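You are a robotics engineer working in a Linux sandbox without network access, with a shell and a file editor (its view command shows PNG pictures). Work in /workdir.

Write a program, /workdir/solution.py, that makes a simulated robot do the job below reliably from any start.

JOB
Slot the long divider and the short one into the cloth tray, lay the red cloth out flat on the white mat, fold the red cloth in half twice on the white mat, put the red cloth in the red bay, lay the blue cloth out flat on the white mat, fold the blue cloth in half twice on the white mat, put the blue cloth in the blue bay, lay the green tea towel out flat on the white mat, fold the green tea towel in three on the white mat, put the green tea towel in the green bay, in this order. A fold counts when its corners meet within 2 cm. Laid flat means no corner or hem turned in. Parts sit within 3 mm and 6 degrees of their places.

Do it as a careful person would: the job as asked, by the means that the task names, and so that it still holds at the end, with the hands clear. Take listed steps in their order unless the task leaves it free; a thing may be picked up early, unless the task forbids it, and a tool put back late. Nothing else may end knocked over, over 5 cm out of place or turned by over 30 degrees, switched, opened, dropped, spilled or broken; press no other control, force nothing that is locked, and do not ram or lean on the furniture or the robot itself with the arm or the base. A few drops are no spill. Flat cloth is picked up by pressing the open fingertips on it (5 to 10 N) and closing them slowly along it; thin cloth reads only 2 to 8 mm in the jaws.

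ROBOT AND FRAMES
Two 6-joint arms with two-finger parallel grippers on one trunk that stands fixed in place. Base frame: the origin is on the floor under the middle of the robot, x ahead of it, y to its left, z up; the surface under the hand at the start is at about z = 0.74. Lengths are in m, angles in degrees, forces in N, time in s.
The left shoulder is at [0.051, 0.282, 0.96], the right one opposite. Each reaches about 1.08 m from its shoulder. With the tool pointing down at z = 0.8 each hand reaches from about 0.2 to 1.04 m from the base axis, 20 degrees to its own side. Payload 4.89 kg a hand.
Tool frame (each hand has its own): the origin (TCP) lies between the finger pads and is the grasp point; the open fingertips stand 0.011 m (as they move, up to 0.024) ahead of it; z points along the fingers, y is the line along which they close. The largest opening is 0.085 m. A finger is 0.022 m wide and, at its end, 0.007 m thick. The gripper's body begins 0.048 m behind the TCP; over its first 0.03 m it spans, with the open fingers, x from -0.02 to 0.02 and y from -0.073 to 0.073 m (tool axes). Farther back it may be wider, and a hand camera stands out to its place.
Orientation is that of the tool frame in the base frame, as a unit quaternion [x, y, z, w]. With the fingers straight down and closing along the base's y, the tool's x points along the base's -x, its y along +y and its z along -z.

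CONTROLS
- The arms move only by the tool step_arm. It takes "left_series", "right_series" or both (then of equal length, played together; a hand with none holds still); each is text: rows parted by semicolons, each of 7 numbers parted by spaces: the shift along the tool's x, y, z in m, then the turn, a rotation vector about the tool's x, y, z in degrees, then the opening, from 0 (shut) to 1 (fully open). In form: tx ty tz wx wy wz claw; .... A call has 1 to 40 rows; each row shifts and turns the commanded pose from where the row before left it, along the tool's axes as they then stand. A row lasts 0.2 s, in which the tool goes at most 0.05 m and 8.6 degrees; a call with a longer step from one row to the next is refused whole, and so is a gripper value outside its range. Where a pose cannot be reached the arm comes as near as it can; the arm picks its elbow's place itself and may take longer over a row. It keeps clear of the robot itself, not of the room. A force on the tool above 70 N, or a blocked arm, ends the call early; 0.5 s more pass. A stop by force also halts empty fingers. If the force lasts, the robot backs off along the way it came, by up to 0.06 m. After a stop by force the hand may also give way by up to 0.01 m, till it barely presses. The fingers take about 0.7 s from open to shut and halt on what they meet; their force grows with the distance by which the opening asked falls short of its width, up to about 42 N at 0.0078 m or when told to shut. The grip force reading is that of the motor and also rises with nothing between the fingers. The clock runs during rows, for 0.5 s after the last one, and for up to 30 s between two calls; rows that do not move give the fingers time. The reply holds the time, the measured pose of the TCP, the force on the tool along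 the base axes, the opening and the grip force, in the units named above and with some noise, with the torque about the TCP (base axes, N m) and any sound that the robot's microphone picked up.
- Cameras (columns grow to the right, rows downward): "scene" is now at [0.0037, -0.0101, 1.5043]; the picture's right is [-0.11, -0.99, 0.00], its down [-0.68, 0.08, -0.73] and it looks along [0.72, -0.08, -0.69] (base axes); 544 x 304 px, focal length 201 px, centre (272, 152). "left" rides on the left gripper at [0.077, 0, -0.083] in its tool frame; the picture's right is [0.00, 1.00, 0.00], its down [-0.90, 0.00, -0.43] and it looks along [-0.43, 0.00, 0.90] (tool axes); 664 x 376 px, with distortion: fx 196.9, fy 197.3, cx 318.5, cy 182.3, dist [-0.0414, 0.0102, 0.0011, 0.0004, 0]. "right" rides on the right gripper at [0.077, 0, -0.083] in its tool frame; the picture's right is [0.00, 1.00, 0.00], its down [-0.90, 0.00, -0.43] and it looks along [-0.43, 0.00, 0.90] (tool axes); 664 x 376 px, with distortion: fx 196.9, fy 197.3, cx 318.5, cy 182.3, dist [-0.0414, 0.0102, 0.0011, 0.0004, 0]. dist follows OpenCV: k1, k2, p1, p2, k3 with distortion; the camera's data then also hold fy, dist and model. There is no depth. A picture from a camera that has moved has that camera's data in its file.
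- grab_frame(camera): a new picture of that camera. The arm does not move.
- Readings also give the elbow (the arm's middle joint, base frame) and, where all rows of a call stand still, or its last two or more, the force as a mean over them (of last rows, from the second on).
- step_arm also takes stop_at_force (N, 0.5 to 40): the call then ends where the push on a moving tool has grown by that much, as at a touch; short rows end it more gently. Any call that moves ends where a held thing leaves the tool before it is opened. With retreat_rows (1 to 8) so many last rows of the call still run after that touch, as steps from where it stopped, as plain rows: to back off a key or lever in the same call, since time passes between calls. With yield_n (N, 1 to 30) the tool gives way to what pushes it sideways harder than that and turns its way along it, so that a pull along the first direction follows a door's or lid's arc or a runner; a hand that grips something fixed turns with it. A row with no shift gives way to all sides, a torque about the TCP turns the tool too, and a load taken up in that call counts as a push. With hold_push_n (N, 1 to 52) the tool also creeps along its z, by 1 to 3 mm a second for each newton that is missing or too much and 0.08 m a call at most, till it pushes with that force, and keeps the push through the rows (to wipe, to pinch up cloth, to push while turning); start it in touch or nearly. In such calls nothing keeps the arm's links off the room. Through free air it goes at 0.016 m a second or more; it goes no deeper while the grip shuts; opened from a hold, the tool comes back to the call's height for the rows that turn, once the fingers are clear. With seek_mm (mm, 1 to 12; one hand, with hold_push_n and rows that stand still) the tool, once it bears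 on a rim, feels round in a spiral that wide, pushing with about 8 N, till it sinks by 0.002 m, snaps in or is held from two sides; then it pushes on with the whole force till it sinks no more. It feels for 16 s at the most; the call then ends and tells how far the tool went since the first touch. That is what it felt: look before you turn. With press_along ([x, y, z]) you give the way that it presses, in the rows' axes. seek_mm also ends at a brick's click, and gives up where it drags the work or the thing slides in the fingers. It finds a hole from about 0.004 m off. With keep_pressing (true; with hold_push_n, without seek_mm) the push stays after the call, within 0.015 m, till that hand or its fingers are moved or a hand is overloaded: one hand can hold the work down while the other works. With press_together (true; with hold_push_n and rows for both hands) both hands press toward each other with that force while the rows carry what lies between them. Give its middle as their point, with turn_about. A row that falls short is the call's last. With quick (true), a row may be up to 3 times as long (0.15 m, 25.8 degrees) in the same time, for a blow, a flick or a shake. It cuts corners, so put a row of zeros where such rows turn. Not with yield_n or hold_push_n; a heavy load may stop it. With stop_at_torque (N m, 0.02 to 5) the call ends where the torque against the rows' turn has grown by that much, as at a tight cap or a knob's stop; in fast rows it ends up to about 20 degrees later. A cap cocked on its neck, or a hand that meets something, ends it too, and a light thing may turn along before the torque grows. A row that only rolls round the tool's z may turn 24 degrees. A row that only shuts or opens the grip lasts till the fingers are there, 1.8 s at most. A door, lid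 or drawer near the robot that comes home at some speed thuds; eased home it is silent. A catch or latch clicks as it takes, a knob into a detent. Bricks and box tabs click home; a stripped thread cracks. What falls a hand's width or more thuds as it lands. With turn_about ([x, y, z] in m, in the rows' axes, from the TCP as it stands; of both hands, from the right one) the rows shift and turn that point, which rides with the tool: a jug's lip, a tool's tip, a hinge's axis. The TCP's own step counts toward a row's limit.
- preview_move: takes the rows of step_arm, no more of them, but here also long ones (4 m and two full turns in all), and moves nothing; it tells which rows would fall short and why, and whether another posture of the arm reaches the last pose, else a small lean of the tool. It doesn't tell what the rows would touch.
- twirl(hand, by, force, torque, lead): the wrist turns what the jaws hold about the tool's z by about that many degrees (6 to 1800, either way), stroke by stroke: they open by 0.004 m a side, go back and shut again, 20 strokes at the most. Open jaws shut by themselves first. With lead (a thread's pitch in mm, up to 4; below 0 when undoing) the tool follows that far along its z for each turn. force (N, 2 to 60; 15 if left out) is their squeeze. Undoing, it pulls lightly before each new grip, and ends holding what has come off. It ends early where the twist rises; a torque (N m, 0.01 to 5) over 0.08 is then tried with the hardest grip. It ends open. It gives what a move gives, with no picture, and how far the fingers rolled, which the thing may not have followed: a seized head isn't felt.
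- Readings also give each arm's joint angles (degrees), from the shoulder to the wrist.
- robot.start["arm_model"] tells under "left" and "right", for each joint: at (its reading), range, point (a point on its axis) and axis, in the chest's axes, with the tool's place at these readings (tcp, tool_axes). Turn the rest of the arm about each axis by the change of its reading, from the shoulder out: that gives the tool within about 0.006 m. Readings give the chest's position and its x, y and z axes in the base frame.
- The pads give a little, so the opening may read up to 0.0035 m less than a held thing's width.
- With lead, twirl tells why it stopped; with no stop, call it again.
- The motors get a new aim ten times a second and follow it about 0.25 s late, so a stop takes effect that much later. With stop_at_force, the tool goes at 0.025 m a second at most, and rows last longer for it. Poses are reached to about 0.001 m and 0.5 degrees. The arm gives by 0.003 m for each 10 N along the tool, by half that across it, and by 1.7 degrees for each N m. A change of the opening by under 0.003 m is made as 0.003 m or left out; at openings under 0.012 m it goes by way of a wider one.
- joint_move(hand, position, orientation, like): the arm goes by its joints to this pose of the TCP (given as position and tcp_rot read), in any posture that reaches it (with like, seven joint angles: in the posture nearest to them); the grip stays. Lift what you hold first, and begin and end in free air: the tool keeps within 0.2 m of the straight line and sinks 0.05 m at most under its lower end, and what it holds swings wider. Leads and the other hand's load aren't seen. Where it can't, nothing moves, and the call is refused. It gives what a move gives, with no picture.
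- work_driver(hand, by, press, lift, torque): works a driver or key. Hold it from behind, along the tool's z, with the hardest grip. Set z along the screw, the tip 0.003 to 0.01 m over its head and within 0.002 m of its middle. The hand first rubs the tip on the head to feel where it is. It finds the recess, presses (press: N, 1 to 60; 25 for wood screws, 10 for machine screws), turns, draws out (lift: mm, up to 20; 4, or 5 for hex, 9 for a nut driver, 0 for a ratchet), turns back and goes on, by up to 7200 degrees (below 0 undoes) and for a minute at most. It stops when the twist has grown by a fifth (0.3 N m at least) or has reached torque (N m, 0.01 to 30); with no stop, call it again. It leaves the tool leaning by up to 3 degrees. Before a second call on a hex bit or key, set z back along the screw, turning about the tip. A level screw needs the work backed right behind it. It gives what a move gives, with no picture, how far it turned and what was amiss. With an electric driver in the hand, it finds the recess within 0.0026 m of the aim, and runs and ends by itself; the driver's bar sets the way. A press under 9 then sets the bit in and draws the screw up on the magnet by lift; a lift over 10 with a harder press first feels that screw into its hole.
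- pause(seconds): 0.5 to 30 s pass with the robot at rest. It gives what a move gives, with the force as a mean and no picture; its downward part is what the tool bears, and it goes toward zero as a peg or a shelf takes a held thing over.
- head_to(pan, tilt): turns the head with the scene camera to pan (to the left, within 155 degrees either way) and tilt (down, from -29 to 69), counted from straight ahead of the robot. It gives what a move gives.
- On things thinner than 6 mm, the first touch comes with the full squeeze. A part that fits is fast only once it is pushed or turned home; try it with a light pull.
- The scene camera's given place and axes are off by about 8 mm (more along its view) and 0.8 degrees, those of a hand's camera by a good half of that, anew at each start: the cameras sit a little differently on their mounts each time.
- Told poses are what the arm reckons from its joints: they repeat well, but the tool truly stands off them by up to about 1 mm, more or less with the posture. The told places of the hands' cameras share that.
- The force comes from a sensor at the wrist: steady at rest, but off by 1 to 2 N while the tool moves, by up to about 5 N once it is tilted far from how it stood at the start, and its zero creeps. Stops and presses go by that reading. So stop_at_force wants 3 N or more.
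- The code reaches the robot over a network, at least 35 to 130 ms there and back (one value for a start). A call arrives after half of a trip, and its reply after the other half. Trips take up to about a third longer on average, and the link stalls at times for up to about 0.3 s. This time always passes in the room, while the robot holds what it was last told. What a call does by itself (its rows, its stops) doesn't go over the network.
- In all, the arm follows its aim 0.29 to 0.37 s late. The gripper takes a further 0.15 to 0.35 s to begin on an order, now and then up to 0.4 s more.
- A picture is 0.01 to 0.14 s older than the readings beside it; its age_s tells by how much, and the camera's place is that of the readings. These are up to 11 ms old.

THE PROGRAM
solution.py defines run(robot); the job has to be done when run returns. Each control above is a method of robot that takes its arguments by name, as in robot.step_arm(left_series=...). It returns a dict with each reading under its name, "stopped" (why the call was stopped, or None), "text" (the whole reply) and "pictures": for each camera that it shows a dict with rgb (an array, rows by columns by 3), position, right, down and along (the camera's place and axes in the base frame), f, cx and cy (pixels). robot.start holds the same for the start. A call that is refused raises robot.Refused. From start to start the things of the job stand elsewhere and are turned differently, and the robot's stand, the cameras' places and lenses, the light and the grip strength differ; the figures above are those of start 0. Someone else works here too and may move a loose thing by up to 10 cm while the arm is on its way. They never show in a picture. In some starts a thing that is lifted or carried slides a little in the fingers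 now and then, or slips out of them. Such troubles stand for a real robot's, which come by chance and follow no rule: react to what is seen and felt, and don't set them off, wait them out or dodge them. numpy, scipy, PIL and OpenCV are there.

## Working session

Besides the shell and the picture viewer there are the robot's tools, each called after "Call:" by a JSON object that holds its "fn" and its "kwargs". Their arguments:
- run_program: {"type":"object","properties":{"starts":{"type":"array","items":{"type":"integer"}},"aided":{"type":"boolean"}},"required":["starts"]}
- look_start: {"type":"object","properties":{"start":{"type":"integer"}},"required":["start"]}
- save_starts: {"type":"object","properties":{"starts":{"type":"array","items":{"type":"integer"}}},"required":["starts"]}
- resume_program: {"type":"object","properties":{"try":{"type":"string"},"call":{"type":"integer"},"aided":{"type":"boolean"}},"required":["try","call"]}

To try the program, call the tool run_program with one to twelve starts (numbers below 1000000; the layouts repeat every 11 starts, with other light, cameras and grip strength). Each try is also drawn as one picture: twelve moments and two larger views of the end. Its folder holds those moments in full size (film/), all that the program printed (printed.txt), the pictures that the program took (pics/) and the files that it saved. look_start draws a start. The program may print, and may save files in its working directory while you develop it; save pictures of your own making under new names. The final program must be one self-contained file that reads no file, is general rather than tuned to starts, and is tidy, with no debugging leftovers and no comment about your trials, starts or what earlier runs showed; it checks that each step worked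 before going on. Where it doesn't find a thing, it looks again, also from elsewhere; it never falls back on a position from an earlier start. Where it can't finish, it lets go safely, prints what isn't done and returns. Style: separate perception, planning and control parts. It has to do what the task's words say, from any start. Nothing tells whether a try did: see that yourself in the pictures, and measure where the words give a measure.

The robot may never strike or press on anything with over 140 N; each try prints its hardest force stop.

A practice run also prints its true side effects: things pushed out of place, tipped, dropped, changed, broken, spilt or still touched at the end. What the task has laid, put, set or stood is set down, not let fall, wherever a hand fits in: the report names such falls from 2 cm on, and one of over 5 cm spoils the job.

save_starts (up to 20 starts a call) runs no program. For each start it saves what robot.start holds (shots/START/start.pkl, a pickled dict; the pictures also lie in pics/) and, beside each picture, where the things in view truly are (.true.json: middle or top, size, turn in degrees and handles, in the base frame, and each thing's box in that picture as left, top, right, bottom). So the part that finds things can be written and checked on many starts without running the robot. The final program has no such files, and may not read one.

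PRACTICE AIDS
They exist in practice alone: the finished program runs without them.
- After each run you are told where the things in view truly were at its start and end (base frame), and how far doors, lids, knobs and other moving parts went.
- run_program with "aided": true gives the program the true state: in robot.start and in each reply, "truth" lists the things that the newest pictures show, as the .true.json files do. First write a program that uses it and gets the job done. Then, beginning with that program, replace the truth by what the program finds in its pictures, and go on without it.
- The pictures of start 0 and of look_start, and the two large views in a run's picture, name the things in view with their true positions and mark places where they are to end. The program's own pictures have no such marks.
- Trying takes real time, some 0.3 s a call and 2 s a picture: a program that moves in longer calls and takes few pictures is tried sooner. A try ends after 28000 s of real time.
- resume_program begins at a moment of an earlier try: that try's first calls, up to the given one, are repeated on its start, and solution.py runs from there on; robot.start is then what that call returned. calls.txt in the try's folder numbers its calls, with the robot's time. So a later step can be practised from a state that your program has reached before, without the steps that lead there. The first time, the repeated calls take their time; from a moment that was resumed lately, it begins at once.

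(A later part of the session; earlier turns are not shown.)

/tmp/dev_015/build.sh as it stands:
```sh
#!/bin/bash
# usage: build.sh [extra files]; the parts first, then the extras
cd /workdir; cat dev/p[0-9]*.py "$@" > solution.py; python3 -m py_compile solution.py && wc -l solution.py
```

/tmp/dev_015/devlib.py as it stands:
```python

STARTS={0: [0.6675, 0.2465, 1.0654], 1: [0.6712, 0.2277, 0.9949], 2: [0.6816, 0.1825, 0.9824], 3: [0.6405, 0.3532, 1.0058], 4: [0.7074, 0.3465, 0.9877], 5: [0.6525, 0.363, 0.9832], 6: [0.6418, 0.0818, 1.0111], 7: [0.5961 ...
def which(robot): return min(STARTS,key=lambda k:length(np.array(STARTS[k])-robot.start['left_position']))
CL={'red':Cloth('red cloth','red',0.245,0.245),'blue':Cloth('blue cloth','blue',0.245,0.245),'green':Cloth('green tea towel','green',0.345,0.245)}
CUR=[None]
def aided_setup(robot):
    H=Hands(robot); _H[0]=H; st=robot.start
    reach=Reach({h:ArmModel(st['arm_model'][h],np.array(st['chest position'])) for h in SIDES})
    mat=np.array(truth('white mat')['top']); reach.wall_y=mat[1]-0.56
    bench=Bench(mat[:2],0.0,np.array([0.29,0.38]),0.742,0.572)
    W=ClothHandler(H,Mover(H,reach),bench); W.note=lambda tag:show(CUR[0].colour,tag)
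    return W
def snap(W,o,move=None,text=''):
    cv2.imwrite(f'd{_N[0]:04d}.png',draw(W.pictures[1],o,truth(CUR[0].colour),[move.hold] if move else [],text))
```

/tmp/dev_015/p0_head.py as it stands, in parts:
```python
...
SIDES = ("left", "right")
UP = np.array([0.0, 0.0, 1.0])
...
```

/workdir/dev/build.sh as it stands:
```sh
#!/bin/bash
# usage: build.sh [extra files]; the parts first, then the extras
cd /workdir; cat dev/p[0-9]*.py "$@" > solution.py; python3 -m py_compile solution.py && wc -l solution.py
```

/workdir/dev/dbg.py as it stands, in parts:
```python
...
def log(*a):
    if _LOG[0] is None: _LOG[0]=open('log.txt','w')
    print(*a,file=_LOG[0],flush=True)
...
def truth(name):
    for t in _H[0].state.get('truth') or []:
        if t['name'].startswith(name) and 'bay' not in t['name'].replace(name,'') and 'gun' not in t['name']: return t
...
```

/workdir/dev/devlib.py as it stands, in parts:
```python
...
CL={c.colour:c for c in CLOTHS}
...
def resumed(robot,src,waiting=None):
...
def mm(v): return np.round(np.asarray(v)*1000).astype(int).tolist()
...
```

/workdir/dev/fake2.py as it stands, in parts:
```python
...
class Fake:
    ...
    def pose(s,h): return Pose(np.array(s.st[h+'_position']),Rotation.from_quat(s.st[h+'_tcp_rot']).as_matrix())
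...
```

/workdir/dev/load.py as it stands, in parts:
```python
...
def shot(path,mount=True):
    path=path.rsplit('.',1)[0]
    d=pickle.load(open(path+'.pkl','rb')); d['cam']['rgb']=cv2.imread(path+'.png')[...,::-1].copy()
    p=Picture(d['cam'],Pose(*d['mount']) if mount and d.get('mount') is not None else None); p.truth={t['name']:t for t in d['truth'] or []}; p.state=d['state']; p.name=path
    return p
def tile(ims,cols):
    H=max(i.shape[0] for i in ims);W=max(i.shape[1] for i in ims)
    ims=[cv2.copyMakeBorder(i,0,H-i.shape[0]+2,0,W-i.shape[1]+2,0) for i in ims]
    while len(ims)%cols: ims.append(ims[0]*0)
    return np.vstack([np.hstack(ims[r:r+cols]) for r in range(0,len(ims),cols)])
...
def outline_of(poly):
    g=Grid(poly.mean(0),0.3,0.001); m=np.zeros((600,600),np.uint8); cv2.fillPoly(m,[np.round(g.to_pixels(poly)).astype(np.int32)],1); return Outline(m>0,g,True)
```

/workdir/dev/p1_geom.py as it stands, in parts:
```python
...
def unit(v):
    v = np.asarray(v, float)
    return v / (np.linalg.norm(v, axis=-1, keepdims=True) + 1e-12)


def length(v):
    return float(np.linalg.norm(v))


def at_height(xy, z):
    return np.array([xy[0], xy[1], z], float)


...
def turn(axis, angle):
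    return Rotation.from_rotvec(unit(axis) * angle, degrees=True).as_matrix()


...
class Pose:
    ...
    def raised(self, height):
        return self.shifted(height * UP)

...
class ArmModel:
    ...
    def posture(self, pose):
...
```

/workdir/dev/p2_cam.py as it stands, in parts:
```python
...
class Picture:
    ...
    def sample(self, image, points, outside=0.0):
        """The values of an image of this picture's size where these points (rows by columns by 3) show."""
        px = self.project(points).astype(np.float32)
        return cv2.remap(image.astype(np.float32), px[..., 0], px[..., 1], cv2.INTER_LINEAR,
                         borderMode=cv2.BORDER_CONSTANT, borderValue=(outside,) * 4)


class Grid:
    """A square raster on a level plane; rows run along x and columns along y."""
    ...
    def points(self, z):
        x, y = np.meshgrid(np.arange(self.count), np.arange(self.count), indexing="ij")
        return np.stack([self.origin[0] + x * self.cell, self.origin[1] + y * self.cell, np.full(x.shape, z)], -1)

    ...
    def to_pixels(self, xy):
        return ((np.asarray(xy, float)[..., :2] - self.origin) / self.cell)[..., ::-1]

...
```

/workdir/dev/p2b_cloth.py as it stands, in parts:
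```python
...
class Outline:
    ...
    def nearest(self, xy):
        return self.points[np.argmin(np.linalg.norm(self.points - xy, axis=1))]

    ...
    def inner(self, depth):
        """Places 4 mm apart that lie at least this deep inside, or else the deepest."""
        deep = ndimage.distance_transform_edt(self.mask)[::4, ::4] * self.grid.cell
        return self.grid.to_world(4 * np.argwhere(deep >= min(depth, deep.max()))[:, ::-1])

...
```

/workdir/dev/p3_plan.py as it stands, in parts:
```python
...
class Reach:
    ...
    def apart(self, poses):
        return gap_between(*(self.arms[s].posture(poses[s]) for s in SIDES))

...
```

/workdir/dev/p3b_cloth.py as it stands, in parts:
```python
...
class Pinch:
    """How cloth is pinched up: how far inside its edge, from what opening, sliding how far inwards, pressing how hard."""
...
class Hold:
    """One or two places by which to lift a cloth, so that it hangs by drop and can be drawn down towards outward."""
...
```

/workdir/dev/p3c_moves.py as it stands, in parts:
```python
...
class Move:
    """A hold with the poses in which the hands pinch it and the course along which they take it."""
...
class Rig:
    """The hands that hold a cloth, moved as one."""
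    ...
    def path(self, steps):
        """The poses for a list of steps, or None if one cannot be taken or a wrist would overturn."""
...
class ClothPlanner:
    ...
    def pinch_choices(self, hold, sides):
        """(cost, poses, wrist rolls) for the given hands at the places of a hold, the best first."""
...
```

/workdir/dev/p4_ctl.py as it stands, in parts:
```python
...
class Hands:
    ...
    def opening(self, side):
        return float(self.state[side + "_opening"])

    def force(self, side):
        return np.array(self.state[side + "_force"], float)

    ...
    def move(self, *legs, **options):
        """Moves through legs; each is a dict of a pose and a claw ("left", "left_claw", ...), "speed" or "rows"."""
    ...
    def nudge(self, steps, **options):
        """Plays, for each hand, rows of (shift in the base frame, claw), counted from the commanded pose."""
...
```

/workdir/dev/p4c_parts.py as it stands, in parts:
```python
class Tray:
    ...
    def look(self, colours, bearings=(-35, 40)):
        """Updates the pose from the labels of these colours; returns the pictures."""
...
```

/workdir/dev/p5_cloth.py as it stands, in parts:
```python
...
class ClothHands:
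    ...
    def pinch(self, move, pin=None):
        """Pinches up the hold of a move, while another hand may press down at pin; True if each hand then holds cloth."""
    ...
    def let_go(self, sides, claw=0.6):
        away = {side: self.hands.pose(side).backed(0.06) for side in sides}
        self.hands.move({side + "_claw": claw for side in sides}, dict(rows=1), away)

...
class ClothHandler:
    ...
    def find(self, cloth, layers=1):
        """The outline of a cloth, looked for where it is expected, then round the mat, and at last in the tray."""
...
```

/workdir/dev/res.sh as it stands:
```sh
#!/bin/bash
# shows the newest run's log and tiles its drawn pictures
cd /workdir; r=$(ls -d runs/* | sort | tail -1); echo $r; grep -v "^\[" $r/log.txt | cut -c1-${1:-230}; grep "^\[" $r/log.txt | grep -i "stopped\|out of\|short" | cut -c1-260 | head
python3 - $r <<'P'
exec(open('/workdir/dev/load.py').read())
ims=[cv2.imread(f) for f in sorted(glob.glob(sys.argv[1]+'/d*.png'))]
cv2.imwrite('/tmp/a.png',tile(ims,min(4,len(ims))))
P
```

View /workdir/v/a.png

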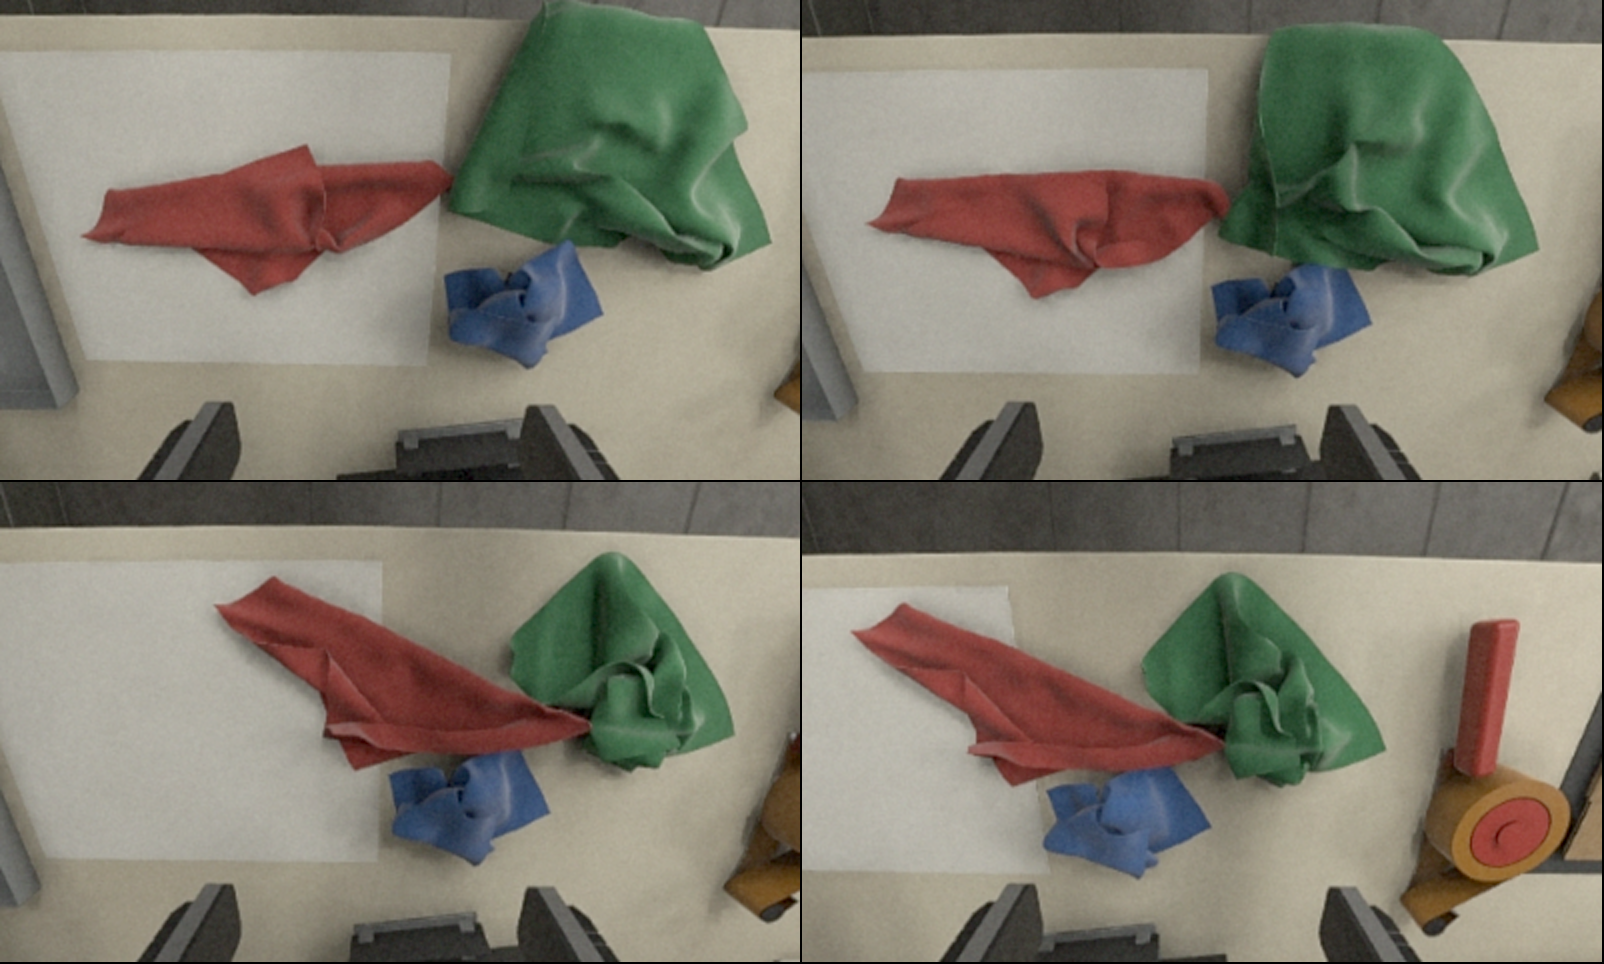

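```bash
cd /workdir; ls runs | tr '\n' ' '; for s in 1 6; do echo; echo 013_start$s; grep -v '^\[' runs/013_start$s/log.txt | cut -c1-200 | head -30; done; python3 - <<'P'
exec(open('/workdir/dev/load.py').read())
for r in ('012_start1','012_start6','013_start1','013_start6'):
    if not os.path.exists('runs/'+r): continue
    print(r)
    for f in sorted(glob.glob(f'runs/{r}/g*_left.pkl')):
        p=shot(f)
        if 'red cloth' in p.truth and 'green tea towel' in p.truth:
            a=np.array(p.truth['red cloth']['own_corners']); b=np.array(p.truth['green tea towel']['own_corners'])
            d=np.linalg.norm(a[:,None]-b[None],axis=2); i,j=np.unravel_index(d.argmin(),d.shape)
            print(' ',os.path.basename(f)[:5],i,j,round(d.min(),3),a[i],b[j],p.truth['green tea towel']['centre'])
P
```

```text
002_start5 003_start2 003_start4 003_start6 004_start0 004_start3 004_start4 004_start8 005_start4 006_start4 007_start0 007_start1 007_start2 007_start3 007_start5 007_start6 007_start8 007_start9 008_start0 009_start0 010_start3 011_start0 011_start1 011_start10 011_start2 011_start3 011_start4 011_start5 011_start6 011_start7 011_start8 011_start9 012_start0 012_start1 012_start10 012_start2 012_start3 012_start4 012_start5 012_start6 012_start7 012_start8 012_start9 013_start0 013_start10 013_start15 013_start16 013_start19 013_start2 013_start3 013_start4 013_start5 013_start7 013_start8 013_start9 014_start8 015_start0 015_start1 015_start10 015_start15 015_start2 015_start3 015_start4 015_start5 015_start6 015_start7 015_start8 015_start9 016_start0 016_start1 016_start10 016_start18 016_start21 016_start29 016_start3 016_start4 016_start6 016_start7 016_start8 016_start9 017_start2 018_start2 019_start2 020_start2 021_start15 022_start1 
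013_start1

013_start6
012_start1
  g0001 0 2 0.053 [0.671 0.212 0.747] [0.711 0.246 0.741] [0.673, 0.311, 0.755]
  g0014 0 2 0.053 [0.671 0.212 0.747] [0.711 0.246 0.741] [0.673, 0.311, 0.755]
  g0016 0 2 0.053 [0.671 0.212 0.747] [0.711 0.246 0.741] [0.673, 0.311, 0.755]
  g0018 0 2 0.053 [0.671 0.212 0.747] [0.711 0.246 0.741] [0.673, 0.311, 0.755]
  g0020 0 2 0.053 [0.671 0.212 0.747] [0.711 0.246 0.741] [0.673, 0.311, 0.755]
  g0036 0 2 0.053 [0.671 0.212 0.747] [0.711 0.246 0.741] [0.673, 0.311, 0.755]
  g0038 0 2 0.053 [0.671 0.212 0.747] [0.711 0.246 0.741] [0.673, 0.311, 0.755]
  g0040 0 2 0.053 [0.671 0.212 0.747] [0.711 0.246 0.741] [0.673, 0.311, 0.755]
  g0042 0 2 0.053 [0.671 0.212 0.747] [0.711 0.246 0.741] [0.673, 0.311, 0.755]
  g0052 0 2 0.053 [0.692 0.073 0.747] [0.717 0.119 0.743] [0.677, 0.219, 0.748]
  g0061 0 2 0.052 [0.764 0.044 0.751] [0.799 0.08  0.764] [0.788, 0.082, 0.756]
  g0071 1 3 0.041 [ 0.709 -0.045  0.764] [ 0.69  -0.075  0.743] [0.711, 0.083, 0.754]
  g0081 0 2 0.043 [ 0.715 -0.07   0.76 ] [ 0.731 -0.109  0.752] [0.732, -0.136, 0.754]
  g0091 2 1 0.031 [ 0.781 -0.189  0.768] [ 0.768 -0.177  0.743] [0.732, -0.178, 0.758]
  g0101 0 0 0.018 [ 0.726 -0.084  0.752] [ 0.74  -0.076  0.743] [0.726, -0.186, 0.756]
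  g0110 0 2 0.059 [ 0.716 -0.103  0.749] [ 0.759 -0.063  0.748] [0.818, -0.115, 0.756]
  g0119 0 2 0.063 [0.81  0.002 0.764] [0.812 0.062 0.744] [0.84, -0.083, 0.754]
  g0128 2 3 0.051 [ 0.78  -0.017  0.762] [ 0.779 -0.064  0.743] [0.831, -0.081, 0.752]
  g0138 0 2 0.062 [ 0.772 -0.052  0.766] [0.763 0.004 0.79 ] [0.799, -0.028, 0.755]
  g0148 2 3 0.032 [ 0.714 -0.103  0.753] [ 0.699 -0.077  0.743] [0.786, -0.083, 0.752]
  g0158 0 2 0.052 [ 0.667 -0.054  0.78 ] [ 0.655 -0.097  0.753] [0.753, -0.084, 0.751]
  g0168 0 2 0.05 [ 0.677 -0.065  0.777] [ 0.651 -0.1    0.752] [0.755, -0.089, 0.751]
  g0178 2 1 0.02 [ 0.869 -0.001  0.746] [0.88  0.015 0.743] [0.813, 0.037, 0.754]
  g0188 0 2 0.039 [ 0.754 -0.101  0.752] [ 0.729 -0.129  0.743] [0.822, -0.074, 0.752]
  g0197 1 2 0.027 [ 0.782 -0.155  0.743] [ 0.802 -0.142  0.755] [0.819, -0.073, 0.756]
  g0207 2 3 0.042 [ 0.762 -0.152  0.751] [ 0.744 -0.115  0.744] [0.785, -0.153, 0.75]
012_start6
  g0001 0 2 0.041 [0.688 0.043 0.741] [0.717 0.071 0.746] [0.674, 0.149, 0.757]
  g0014 0 2 0.041 [0.688 0.043 0.741] [0.717 0.071 0.746] [0.674, 0.149, 0.757]
  g0016 0 2 0.041 [0.688 0.043 0.741] [0.717 0.071 0.746] [0.674, 0.149, 0.757]
  g0018 0 2 0.041 [0.688 0.043 0.741] [0.717 0.071 0.746] [0.674, 0.149, 0.757]
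  g0020 0 2 0.041 [0.688 0.043 0.741] [0.717 0.071 0.746] [0.674, 0.149, 0.757]
  g0036 0 2 0.041 [0.688 0.043 0.741] [0.717 0.071 0.746] [0.674, 0.149, 0.757]
  g0038 0 2 0.041 [0.688 0.043 0.741] [0.717 0.071 0.746] [0.674, 0.149, 0.757]
  g0040 0 2 0.041 [0.688 0.043 0.741] [0.717 0.071 0.746] [0.674, 0.149, 0.757]
  g0042 0 2 0.041 [0.688 0.043 0.741] [0.717 0.071 0.746] [0.674, 0.149, 0.757]
  g0052 0 2 0.035 [ 0.7   -0.107  0.748] [ 0.725 -0.083  0.745] [0.683, 0.055, 0.752]
  g0061 0 2 0.052 [ 0.765 -0.119  0.756] [ 0.736 -0.077  0.744] [0.676, -0.071, 0.751]
  g0070 0 2 0.034 [ 0.845 -0.126  0.768] [ 0.865 -0.114  0.743] [0.742, -0.094, 0.749]
  g0079 0 2 0.041 [ 0.861 -0.107  0.77 ] [ 0.878 -0.077  0.748] [0.752, -0.097, 0.749]
  g0088 1 3 0.045 [ 0.667 -0.127  0.778] [ 0.665 -0.158  0.745] [0.754, -0.099, 0.748]
  g0097 1 3 0.039 [ 0.658 -0.074  0.744] [ 0.633 -0.104  0.744] [0.797, -0.143, 0.75]
  g0107 0 0 0.049 [ 0.851 -0.1    0.751] [ 0.821 -0.063  0.741] [0.787, -0.142, 0.75]
  g0117 1 2 0.028 [ 0.817 -0.143  0.76 ] [ 0.831 -0.162  0.745] [0.774, -0.145, 0.748]
  g0127 0 2 0.046 [ 0.844 -0.129  0.761] [ 0.873 -0.095  0.752] [0.773, -0.145, 0.749]
  g0136 0 2 0.049 [ 0.873 -0.117  0.769] [ 0.861 -0.072  0.753] [0.79, -0.147, 0.749]
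  g0146 0 2 0.046 [ 0.855 -0.132  0.762] [ 0.866 -0.087  0.758] [0.768, -0.146, 0.748]
  g0156 1 0 0.019 [ 0.824 -0.075  0.749] [ 0.807 -0.074  0.741] [0.732, -0.169, 0.752]
  g0166 0 2 0.042 [ 0.762 -0.211  0.762] [ 0.747 -0.175  0.746] [0.741, -0.217, 0.752]
  g0175 0 2 0.032 [ 0.759 -0.14   0.758] [ 0.742 -0.113  0.759] [0.742, -0.114, 0.756]
  g0184 0 2 0.042 [ 0.813 -0.229  0.746] [ 0.806 -0.188  0.745] [0.752, -0.14, 0.754]
  g0193 0 2 0.029 [ 0.754 -0.251  0.748] [ 0.742 -0.225  0.754] [0.691, -0.247, 0.756]
  g0202 0 2 0.044 [ 0.769 -0.306  0.751] [ 0.777 -0.263  0.754] [0.702, -0.264, 0.755]
  g0211 0 2 0.043 [ 0.67  -0.314  0.765] [ 0.653 -0.274  0.765] [0.706, -0.251, 0.753]
  g0220 0 1 0.021 [ 0.655 -0.175  0.756] [ 0.671 -0.17   0.744] [0.678, -0.218, 0.756]grep: runs/013_start1/log.txt: No such file or directory
grep: runs/013_start6/log.txt: No such file or directory
```

```bash
cd /workdir; python3 - <<'P'
exec(open('/workdir/dev/load.py').read())
ims=[]
for r,ns in (('012_start1',(42,52,61,110,119,158)),('012_start6',(42,52,61,70,79,146))):
    for n in ns:
        best=None
        for f in glob.glob(f'runs/{r}/g{n:04d}_*.pkl')+glob.glob(f'runs/{r}/g{n+1:04d}_*.pkl'):
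            p=shot(f)
            if 'red cloth' not in p.truth or 'green tea towel' not in p.truth: continue
            a=np.array(p.truth['red cloth']['own_corners'])[0]; b=np.array(p.truth['green tea towel']['own_corners'])[2]
            m=(a+b)/2; d=length(p.state[f.split('_')[-1][:-4]+'_position'][:2]-m[:2])
            if best is None or d<best[0]: best=(d,p,a,b,m)
        d,p,a,b,m=best
        g=Grid(m[:2],0.07,0.00035); im=p.sample(p.rgb,g.points(m[2])); im=(255*(np.clip(im,0,255)/255)**0.65).astype(np.uint8)[...,::-1].copy()
        cv2.circle(im,tuple(int(v) for v in g.to_pixels(a[:2])),4,(0,255,255),-1); cv2.circle(im,tuple(int(v) for v in g.to_pixels(b[:2])),4,(255,255,0),-1)
        ims.append(im)
cv2.imwrite('/workdir/v/a.png',tile(ims,4))
P
```

```text
(no output)
```

View /workdir/v/a.png

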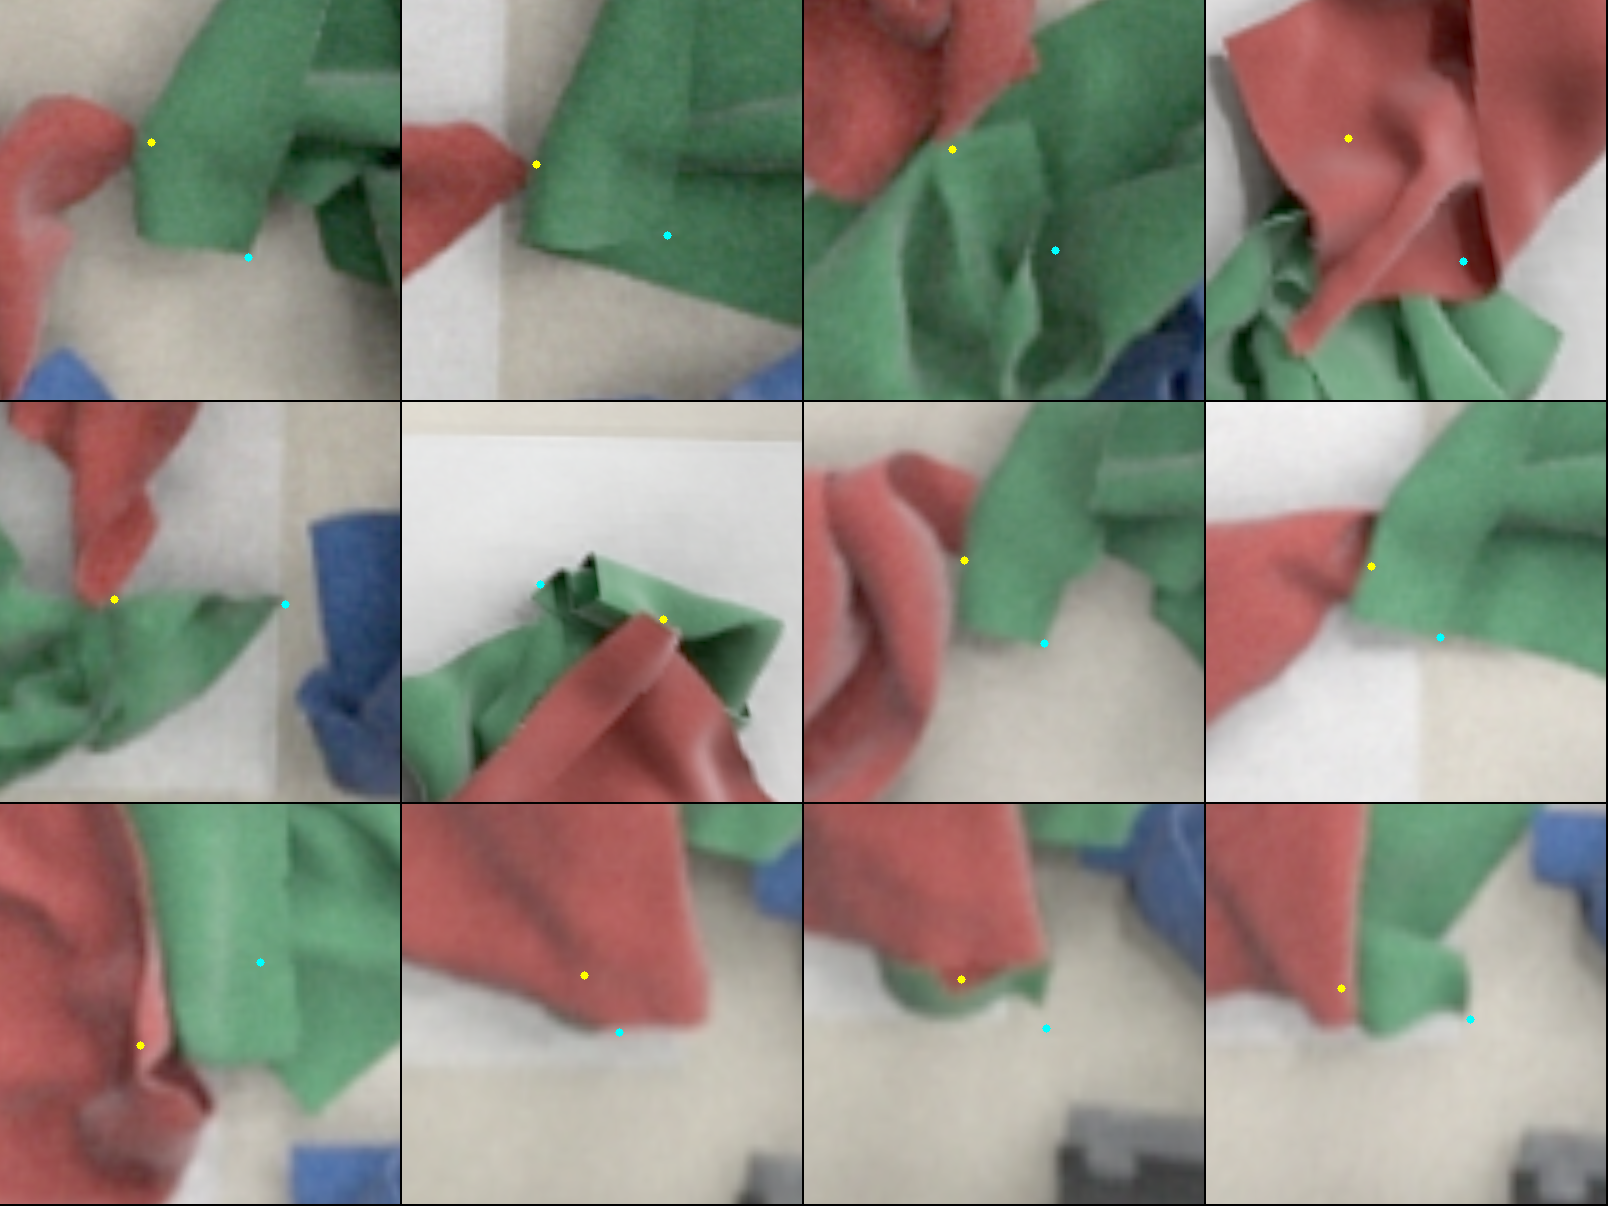

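```bash
cd /workdir; cat > dev/x16.py <<'E'

def run(robot):
  try:
    CAP[0]=500
    W=resumed(robot,'012_start1'); W.expected=W.bench.mat+[0,0.15]; C=CL['red']; H=W.hands; K=W.work
    o=W.find(C); g=W.outline_of(CL['green'],o.centre)
    link=min(g.points,key=lambda p:length(p-o.nearest(p)))
    def spot(x):
        P=x.inner(0.016); return P[np.argmin(abs(np.linalg.norm(P-link,axis=1)-0.065)+0.1*np.linalg.norm(P-x.centre,axis=1))]
    a,b=spot(o),spot(g); u=unit(b-a); log('link',link,a,b)
    hold=Hold('corner',(b,a),u,0.1,Pinch(0,0.8,0,8.0))
    spots=W.planner.pinch_choices(hold,SIDES)[0][1]
    mv=Move(hold,Rig(W.reach,spots),None,0)
    K.pinch(mv)
    H.move({s:H.pose(s).raised(0.04) for s in SIDES},dict(rows=2))
    U=at_height(u,0)
    for k in range(12):
        st=H.nudge({'left':[(0.003*U,0.0)]*2+[(0*U,0.0)]*2,'right':[(-0.003*U,0.0)]*2+[(0*U,0.0)]*2})
        log('  pull',k,'span',mm(length(H.pose('left').p-H.pose('right').p)),H.force('left'),H.force('right'),H.opening('left'),H.opening('right'),st)
        if st: break
    H.look('left');H.look('right');H.look('scene')
    K.let_go(SIDES)
    W.find(C); log(truth('green')['own_corners'],truth('red c')['own_corners'])
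  except Exception: log(traceback.format_exc())
  log('real',time.time()-_T0)
E
dev/build.sh dev/dbg.py dev/devlib.py dev/x16.py
```

```text
2659 solution.py
```

Call:
{"fn": "resume_program", "kwargs": {"try": "012_start1", "call": 53, "aided": true}}

```text
start 1: the program ran to its end; ended at 142 s after 26 calls; force stops 0; side effects: none; picture: runs/023_start1/film.png
truly, at the start (base frame, m): long divider middle [1.021, 0.113, 0.771], turned -82.0 degrees; short divider middle [0.978, 0.106, 0.771], turned -82.0 degrees; red cloth middle [0.719, 0.118, 0.759], its own corners [[0.671, 0.212, 0.747], [0.681, 0.101, 0.744], [0.679, 0.032, 0.743], [0.71, 0.114, 0.79]], 24% lying open; white mat top [0.74, -0.13, 0.742], turned -90.0 degrees; red bay top [0.692, -0.42, 0.744], turned -90.0 degrees; blue cloth middle [0.812, 0.142, 0.76], its own corners [[0.848, 0.126, 0.741], [0.782, 0.069, 0.741], [0.808, 0.177, 0.77], [0.82, 0.241, 0.741]], 23% lying open; blue bay top [0.692, -0.58, 0.744], turned -90.0 degrees; green tea towel middle [0.673, 0.311, 0.755], its own corners [[0.715, 0.423, 0.741], [0.723, 0.301, 0.741], [0.711, 0.246, 0.741], [0.576, 0.334, 0.741]], 32% lying open; green bay top [0.851, -0.5, 0.744], turned -90.0 degrees; red tape gun middle [0.764, 0.504, 0.769], turned 10.0 degrees; divider stand middle [0.999, 0.11, 0.751], turned -82.0 degrees
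truly, at the end (base frame, m): long divider middle [1.021, 0.113, 0.771], turned -82.0 degrees; short divider middle [0.978, 0.106, 0.771], turned -82.0 degrees; red cloth middle [0.728, -0.09, 0.752], its own corners [[0.706, 0.023, 0.745], [0.789, -0.101, 0.743], [0.735, -0.256, 0.753], [0.673, -0.044, 0.778]], 34% lying open; white mat top [0.74, -0.13, 0.742], turned -90.0 degrees; red bay top [0.692, -0.42, 0.744], turned -90.0 degrees; blue cloth middle [0.812, 0.142, 0.76], its own corners [[0.848, 0.126, 0.741], [0.782, 0.069, 0.741], [0.809, 0.177, 0.77], [0.821, 0.241, 0.741]], 24% lying open; blue bay top [0.692, -0.58, 0.744], turned -90.0 degrees; green tea towel middle [0.678, 0.165, 0.749], its own corners [[0.706, 0.338, 0.741], [0.731, 0.209, 0.742], [0.74, 0.063, 0.745], [0.55, 0.139, 0.716]], 49% lying open; green bay top [0.851, -0.5, 0.744], turned -90.0 degrees; cloth tray middle [0.77, -0.5, 0.757], turned -90.0 degrees; divider stand middle [0.999, 0.11, 0.751], turned -82.0 degrees
```

```bash
cd /workdir; dev/res.sh 260; python3 - <<'P'
exec(open('/workdir/dev/load.py').read())
r=sorted(glob.glob('runs/*'))[-1]
fs=sorted(glob.glob(r+'/g*.png'))[-5:]
ims=[(255*(cv2.imread(f)/255)**0.7).astype(np.uint8) for f in fs]
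cv2.imwrite('/workdir/v/a.png',tile(ims,2))
P
```

```text
runs/023_start1
  VIEW red 0.42 0.38 at [-16, 33] box [345, 118] -79 true [205, 172, 231, 135] z [5, 1, 13, 2] top 25 T4
link [0.694 0.074] [0.712 0.012] [0.672 0.135]
    pinch corner {'l': 2.7, 'r': 4.0} 
  pull 0 span 142 [ 0.9 -2.4  0.4] [-1.2  2.7  0.7] 0.0027 0.004 None
  pull 1 span 149 [ 0.9 -6.9  0.1] [-2.9  7.9  0.4] 0.0027 0.004 None
  pull 2 span 155 [  3.9 -15.7  -0.1] [-5.1 15.8  0.9] 0.0027 0.004 None
  pull 3 span 161 [  7.2 -24.3  -0.5] [-8.4 24.9  1. ] 0.0027 0.004 None
  pull 4 span 168 [  9.2 -29.9  -0.9] [-10.5  31.    0.9] 0.0027 0.004 None
  pull 5 span 179 [  9.6 -31.   -0.2] [-11.   31.1   0.4] 0.0023 0.004 None
  pull 6 span 191 [  9.3 -30.9  -1.6] [-10.5  31.6   0.8] 0.0021 0.004 None
  pull 7 span 201 [ 10.4 -33.1  -1.5] [-10.8  33.4   1.1] 0.0023 0.004 None
  pull 8 span 212 [  9.9 -34.   -1.2] [-11.6  34.1   1.4] 0.0023 0.004 None
  pull 9 span 223 [ 11.2 -37.6  -0.1] [-12.8  37.6   1.1] 0.0027 0.004 None
  pull 10 span 237 [ 10.  -34.9   0.1] [-12.3  34.5   0.9] 0.0032 0.004 None
  pull 11 span 246 [ 11.7 -38.1  -0.4] [-13.4  37.9   0.3] 0.0032 0.004 None
  VIEW red 0.34 0.29 at [-7, 20] box [272, 118] -84 true [149, 164, 222, 82] z [3, 1, 11, 36] top 43 T166
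real 165.63739252090454
[23] step_arm  13s t=137.6 l:[0.654 0.186 0.809] o=0.0508 F=[-0.9, -0.8, 0.3] r:[ 0.725 -0.034  0.808] o=0.0517 F=[-0.4, 0.3, 1.2] left hand out of reach, approached as far as the arm can: row 1 (row 1: the arm can't take that pose from this posture; short by 
```

View /workdir/v/a.png

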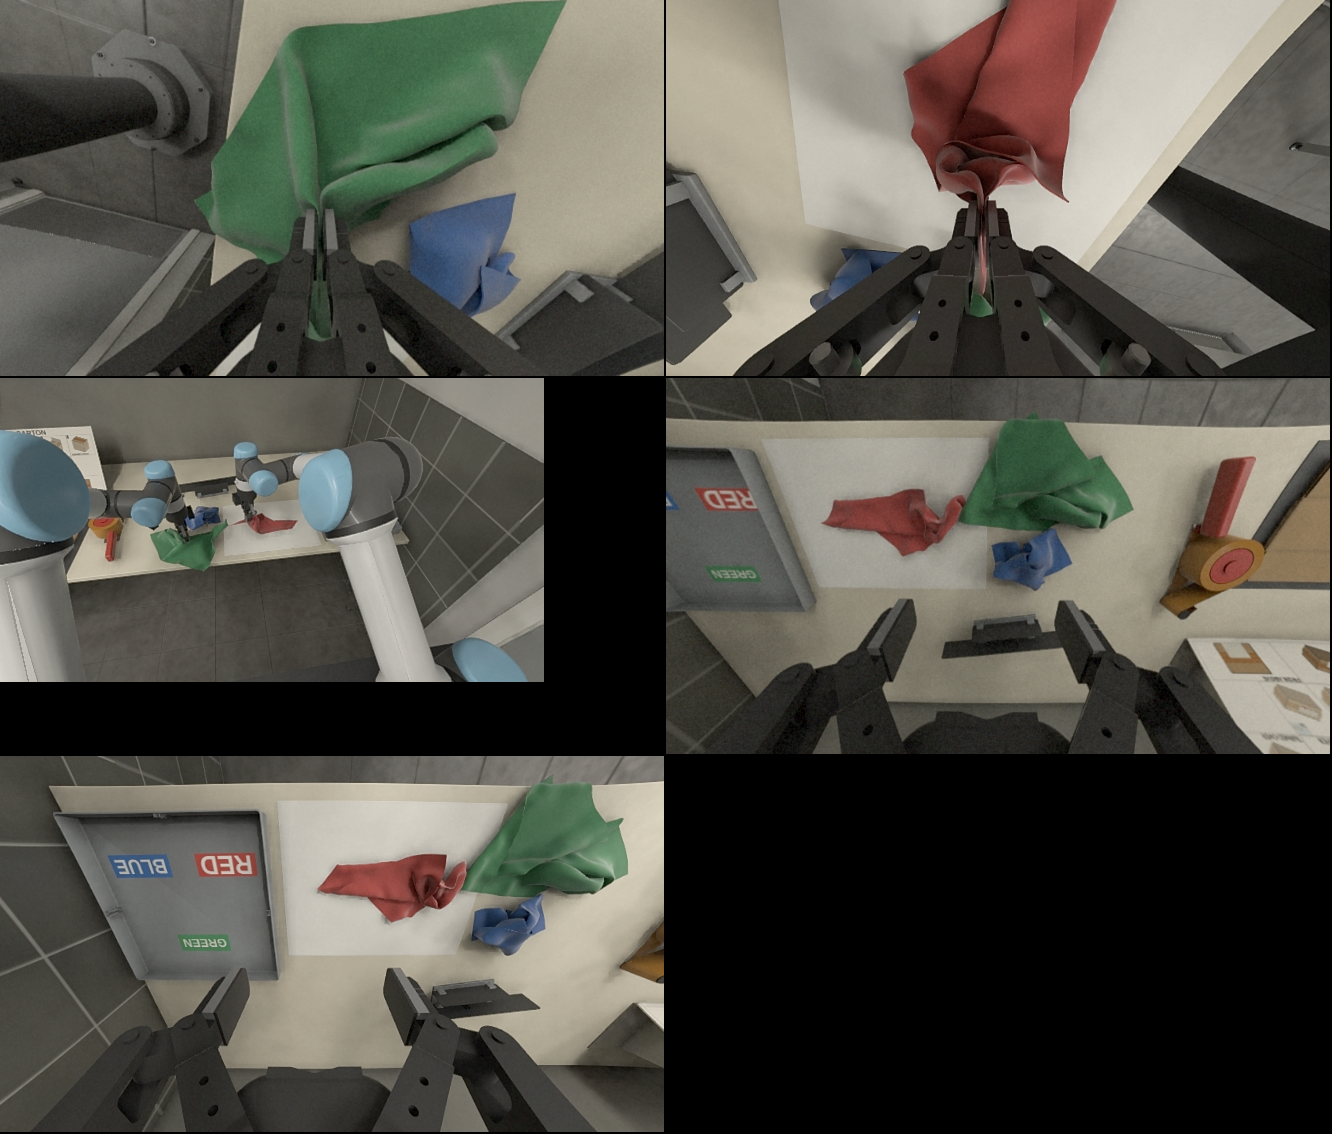

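```bash
cd /workdir; cat > dev/x16.py <<'E'

def run(robot):
  try:
    CAP[0]=500
    W=resumed(robot,'012_start1'); W.expected=W.bench.mat+[0,0.15]; C=CL['red']; H=W.hands; K=W.work
    o=W.find(C); g=W.outline_of(CL['green'],o.centre)
    link=min(g.points,key=lambda p:length(p-o.nearest(p)))
    def spot(x,d):
        P=x.inner(0.016); return P[np.argmin(abs(np.linalg.norm(P-link,axis=1)-d)+0.1*np.linalg.norm(P-x.centre,axis=1))]
    a,b=spot(o,0.075),spot(g,0.075); u=unit(b-a); log('link',link,a,b)
    hold=Hold('corner',(b,a),u,0.1,Pinch(0,0.8,0,8.0))
    spots=W.planner.pinch_choices(hold,SIDES)[0][1]
    mv=Move(hold,Rig(W.reach,spots),None,0)
    K.pinch(mv)
    H.move({s:H.pose(s).raised(0.04) for s in SIDES},dict(rows=2))
    U=at_height(u,0)
    def pull(n,d):
      for k in range(n):
        st=H.nudge({'left':[(d/4*U,0.0)]*2+[(0*U,0.0)]*2,'right':[(-d/4*U,0.0)]*2+[(0*U,0.0)]*2})
        log('  pull',k,'span',mm(length(H.pose('left').p-H.pose('right').p)),H.force('left'),H.force('right'),H.opening('left'),H.opening('right'),st)
        if st or length(H.force('left'))>62: break
    pull(1,0.012)
    goal={}
    for s in SIDES:
        p=H.pose(s); r=W.reach.arms[s].posture(p).wrist_roll
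        opts=[Pose(p.p,turn(UP,a)@p.R) for a in (70,-70)]
        goal[s]=min(opts,key=lambda q:abs(W.reach.arms[s].posture(q).wrist_roll))
    log('apart',W.reach.apart(goal))
    H.move(goal,dict(rows=2))
    pull(14,0.01)
    H.look('left');H.look('right');H.look('scene')
    H.nudge({'left':[(-0.01*U,0.0)]*2+[(0*U,0.0)]*2,'right':[(0.01*U,0.0)]*2+[(0*U,0.0)]*2})
    K.let_go(SIDES)
    W.find(C); log(truth('green')['own_corners'],truth('red c')['own_corners'])
  except Exception: log(traceback.format_exc())
  log('real',time.time()-_T0)
E
dev/build.sh dev/dbg.py dev/devlib.py dev/x16.py
cat > dev/last.sh <<'E'
cd /workdir; dev/res.sh 260; python3 - $1 <<'P'
exec(open('/workdir/dev/load.py').read())
r=sorted(glob.glob('runs/*'))[-1]
fs=sorted(glob.glob(r+'/g*.png'))[-int(sys.argv[1]):]
ims=[(255*(cv2.imread(f)/255)**0.7).astype(np.uint8) for f in fs]
cv2.imwrite('/workdir/v/a.png',tile(ims,2))
P
E
chmod +x dev/last.sh
```

```text
2670 solution.py
```

Call:
{"fn": "resume_program", "kwargs": {"try": "012_start1", "call": 53, "aided": true}}

```text
start 1: the program ran to its end; ended at 149 s after 31 calls; force stops 0; side effects: none; picture: runs/024_start1/film.png
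truly, at the start (base frame, m): long divider middle [1.021, 0.113, 0.771], turned -82.0 degrees; short divider middle [0.978, 0.106, 0.771], turned -82.0 degrees; red cloth middle [0.719, 0.118, 0.759], its own corners [[0.671, 0.212, 0.747], [0.681, 0.101, 0.744], [0.679, 0.032, 0.743], [0.71, 0.114, 0.79]], 24% lying open; white mat top [0.74, -0.13, 0.742], turned -90.0 degrees; red bay top [0.692, -0.42, 0.744], turned -90.0 degrees; blue cloth middle [0.812, 0.142, 0.76], its own corners [[0.848, 0.126, 0.741], [0.782, 0.069, 0.741], [0.808, 0.177, 0.77], [0.82, 0.241, 0.741]], 23% lying open; blue bay top [0.692, -0.58, 0.744], turned -90.0 degrees; green tea towel middle [0.673, 0.311, 0.755], its own corners [[0.715, 0.423, 0.741], [0.723, 0.301, 0.741], [0.711, 0.246, 0.741], [0.576, 0.334, 0.741]], 32% lying open; green bay top [0.851, -0.5, 0.744], turned -90.0 degrees; red tape gun middle [0.764, 0.504, 0.769], turned 10.0 degrees; divider stand middle [0.999, 0.11, 0.751], turned -82.0 degrees
truly, at the end (base frame, m): long divider middle [1.021, 0.113, 0.771], turned -82.0 degrees; short divider middle [0.978, 0.106, 0.771], turned -82.0 degrees; red cloth middle [0.717, -0.038, 0.752], its own corners [[0.696, 0.128, 0.757], [0.759, -0.05, 0.744], [0.702, -0.205, 0.753], [0.795, -0.048, 0.746]], 34% lying open; white mat top [0.74, -0.13, 0.742], turned -90.0 degrees; red bay top [0.692, -0.42, 0.744], turned -90.0 degrees; blue cloth middle [0.812, 0.142, 0.76], its own corners [[0.848, 0.126, 0.741], [0.782, 0.069, 0.741], [0.809, 0.177, 0.77], [0.821, 0.241, 0.741]], 24% lying open; blue bay top [0.692, -0.58, 0.744], turned -90.0 degrees; green tea towel middle [0.661, 0.219, 0.753], its own corners [[0.739, 0.363, 0.741], [0.719, 0.225,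 0.742], [0.721, 0.164, 0.749], [0.552, 0.148, 0.703]], 42% lying open; green bay top [0.851, -0.5, 0.744], turned -90.0 degrees; cloth tray middle [0.77, -0.5, 0.757], turned -90.0 degrees; divider stand middle [0.999, 0.11, 0.751], turned -82.0 degrees
```

```bash
cd /workdir; dev/last.sh 4
```

```text
runs/024_start1
  VIEW red 0.42 0.38 at [-16, 33] box [345, 118] -79 true [205, 172, 231, 135] z [5, 1, 13, 2] top 25 T4
link [0.693 0.074] [0.704 0.   ] [0.664 0.143]
    pinch corner {'l': 2.3, 'r': 4.0} 
  pull 0 span 159 [-0.4 -1.7  0.5] [-1.4  1.6  0.5] 0.0023 0.004 None
apart 0.043634920309824125
  pull 0 span 157 [  4.4 -17.2  -0.8] [-5.3 18.4  0. ] 0.0044 0.0053 None
  pull 1 span 163 [  6.3 -22.6  -0.2] [-6.7 23.5 -0.2] 0.0053 0.0061 None
  pull 2 span 170 [  7.  -25.9   0. ] [-8.3 26.3  0.6] 0.0057 0.0071 None
  pull 3 span 177 [  8.5 -29.6  -0.2] [-8.5 29.8  1. ] 0.0057 0.0076 None
  pull 4 span 187 [  7.9 -28.9  -0.6] [-8.9 30.8  0.9] 0.0063 0.0063 None
  pull 5 span 194 [  9.6 -34.   -1.5] [-10.   34.6   1.7] 0.0063 0.0067 None
  pull 6 span 204 [  9.5 -34.8  -0.7] [-10.5  35.5   2. ] 0.0071 0.0067 None
  pull 7 span 216 [  8.1 -31.6  -1.6] [-9.9 32.1  1.9] 0.0061 0.0088 None
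  pull 8 span 226 [  8.3 -30.6  -2.1] [-9.7 30.8  2.2] 0.0061 0.0076 None
  pull 9 span 233 [  9.2 -35.3  -1.5] [-10.5  35.3   2.1] 0.0063 0.008 None
  pull 10 span 244 [  9.1 -35.6  -1. ] [-10.9  35.9   1.4] 0.0061 0.0076 None
  pull 11 span 254 [  8.7 -32.9  -1.8] [-10.4  33.2   1.2] 0.0061 0.0076 None
  pull 12 span 263 [  8.9 -35.1  -2.2] [-10.   34.7   1.5] 0.0061 0.0088 None
  pull 13 span 275 [  8.1 -30.4  -1.6] [-8.7 30.1  1.2] 0.0053 0.0061 None
  VIEW red 0.34 0.29 at [-22, 75] box [325, 115] 85 true [189, 165, 183, 202] z [15, 2, 11, 4] top 38 T156
real 155.54269814491272
```

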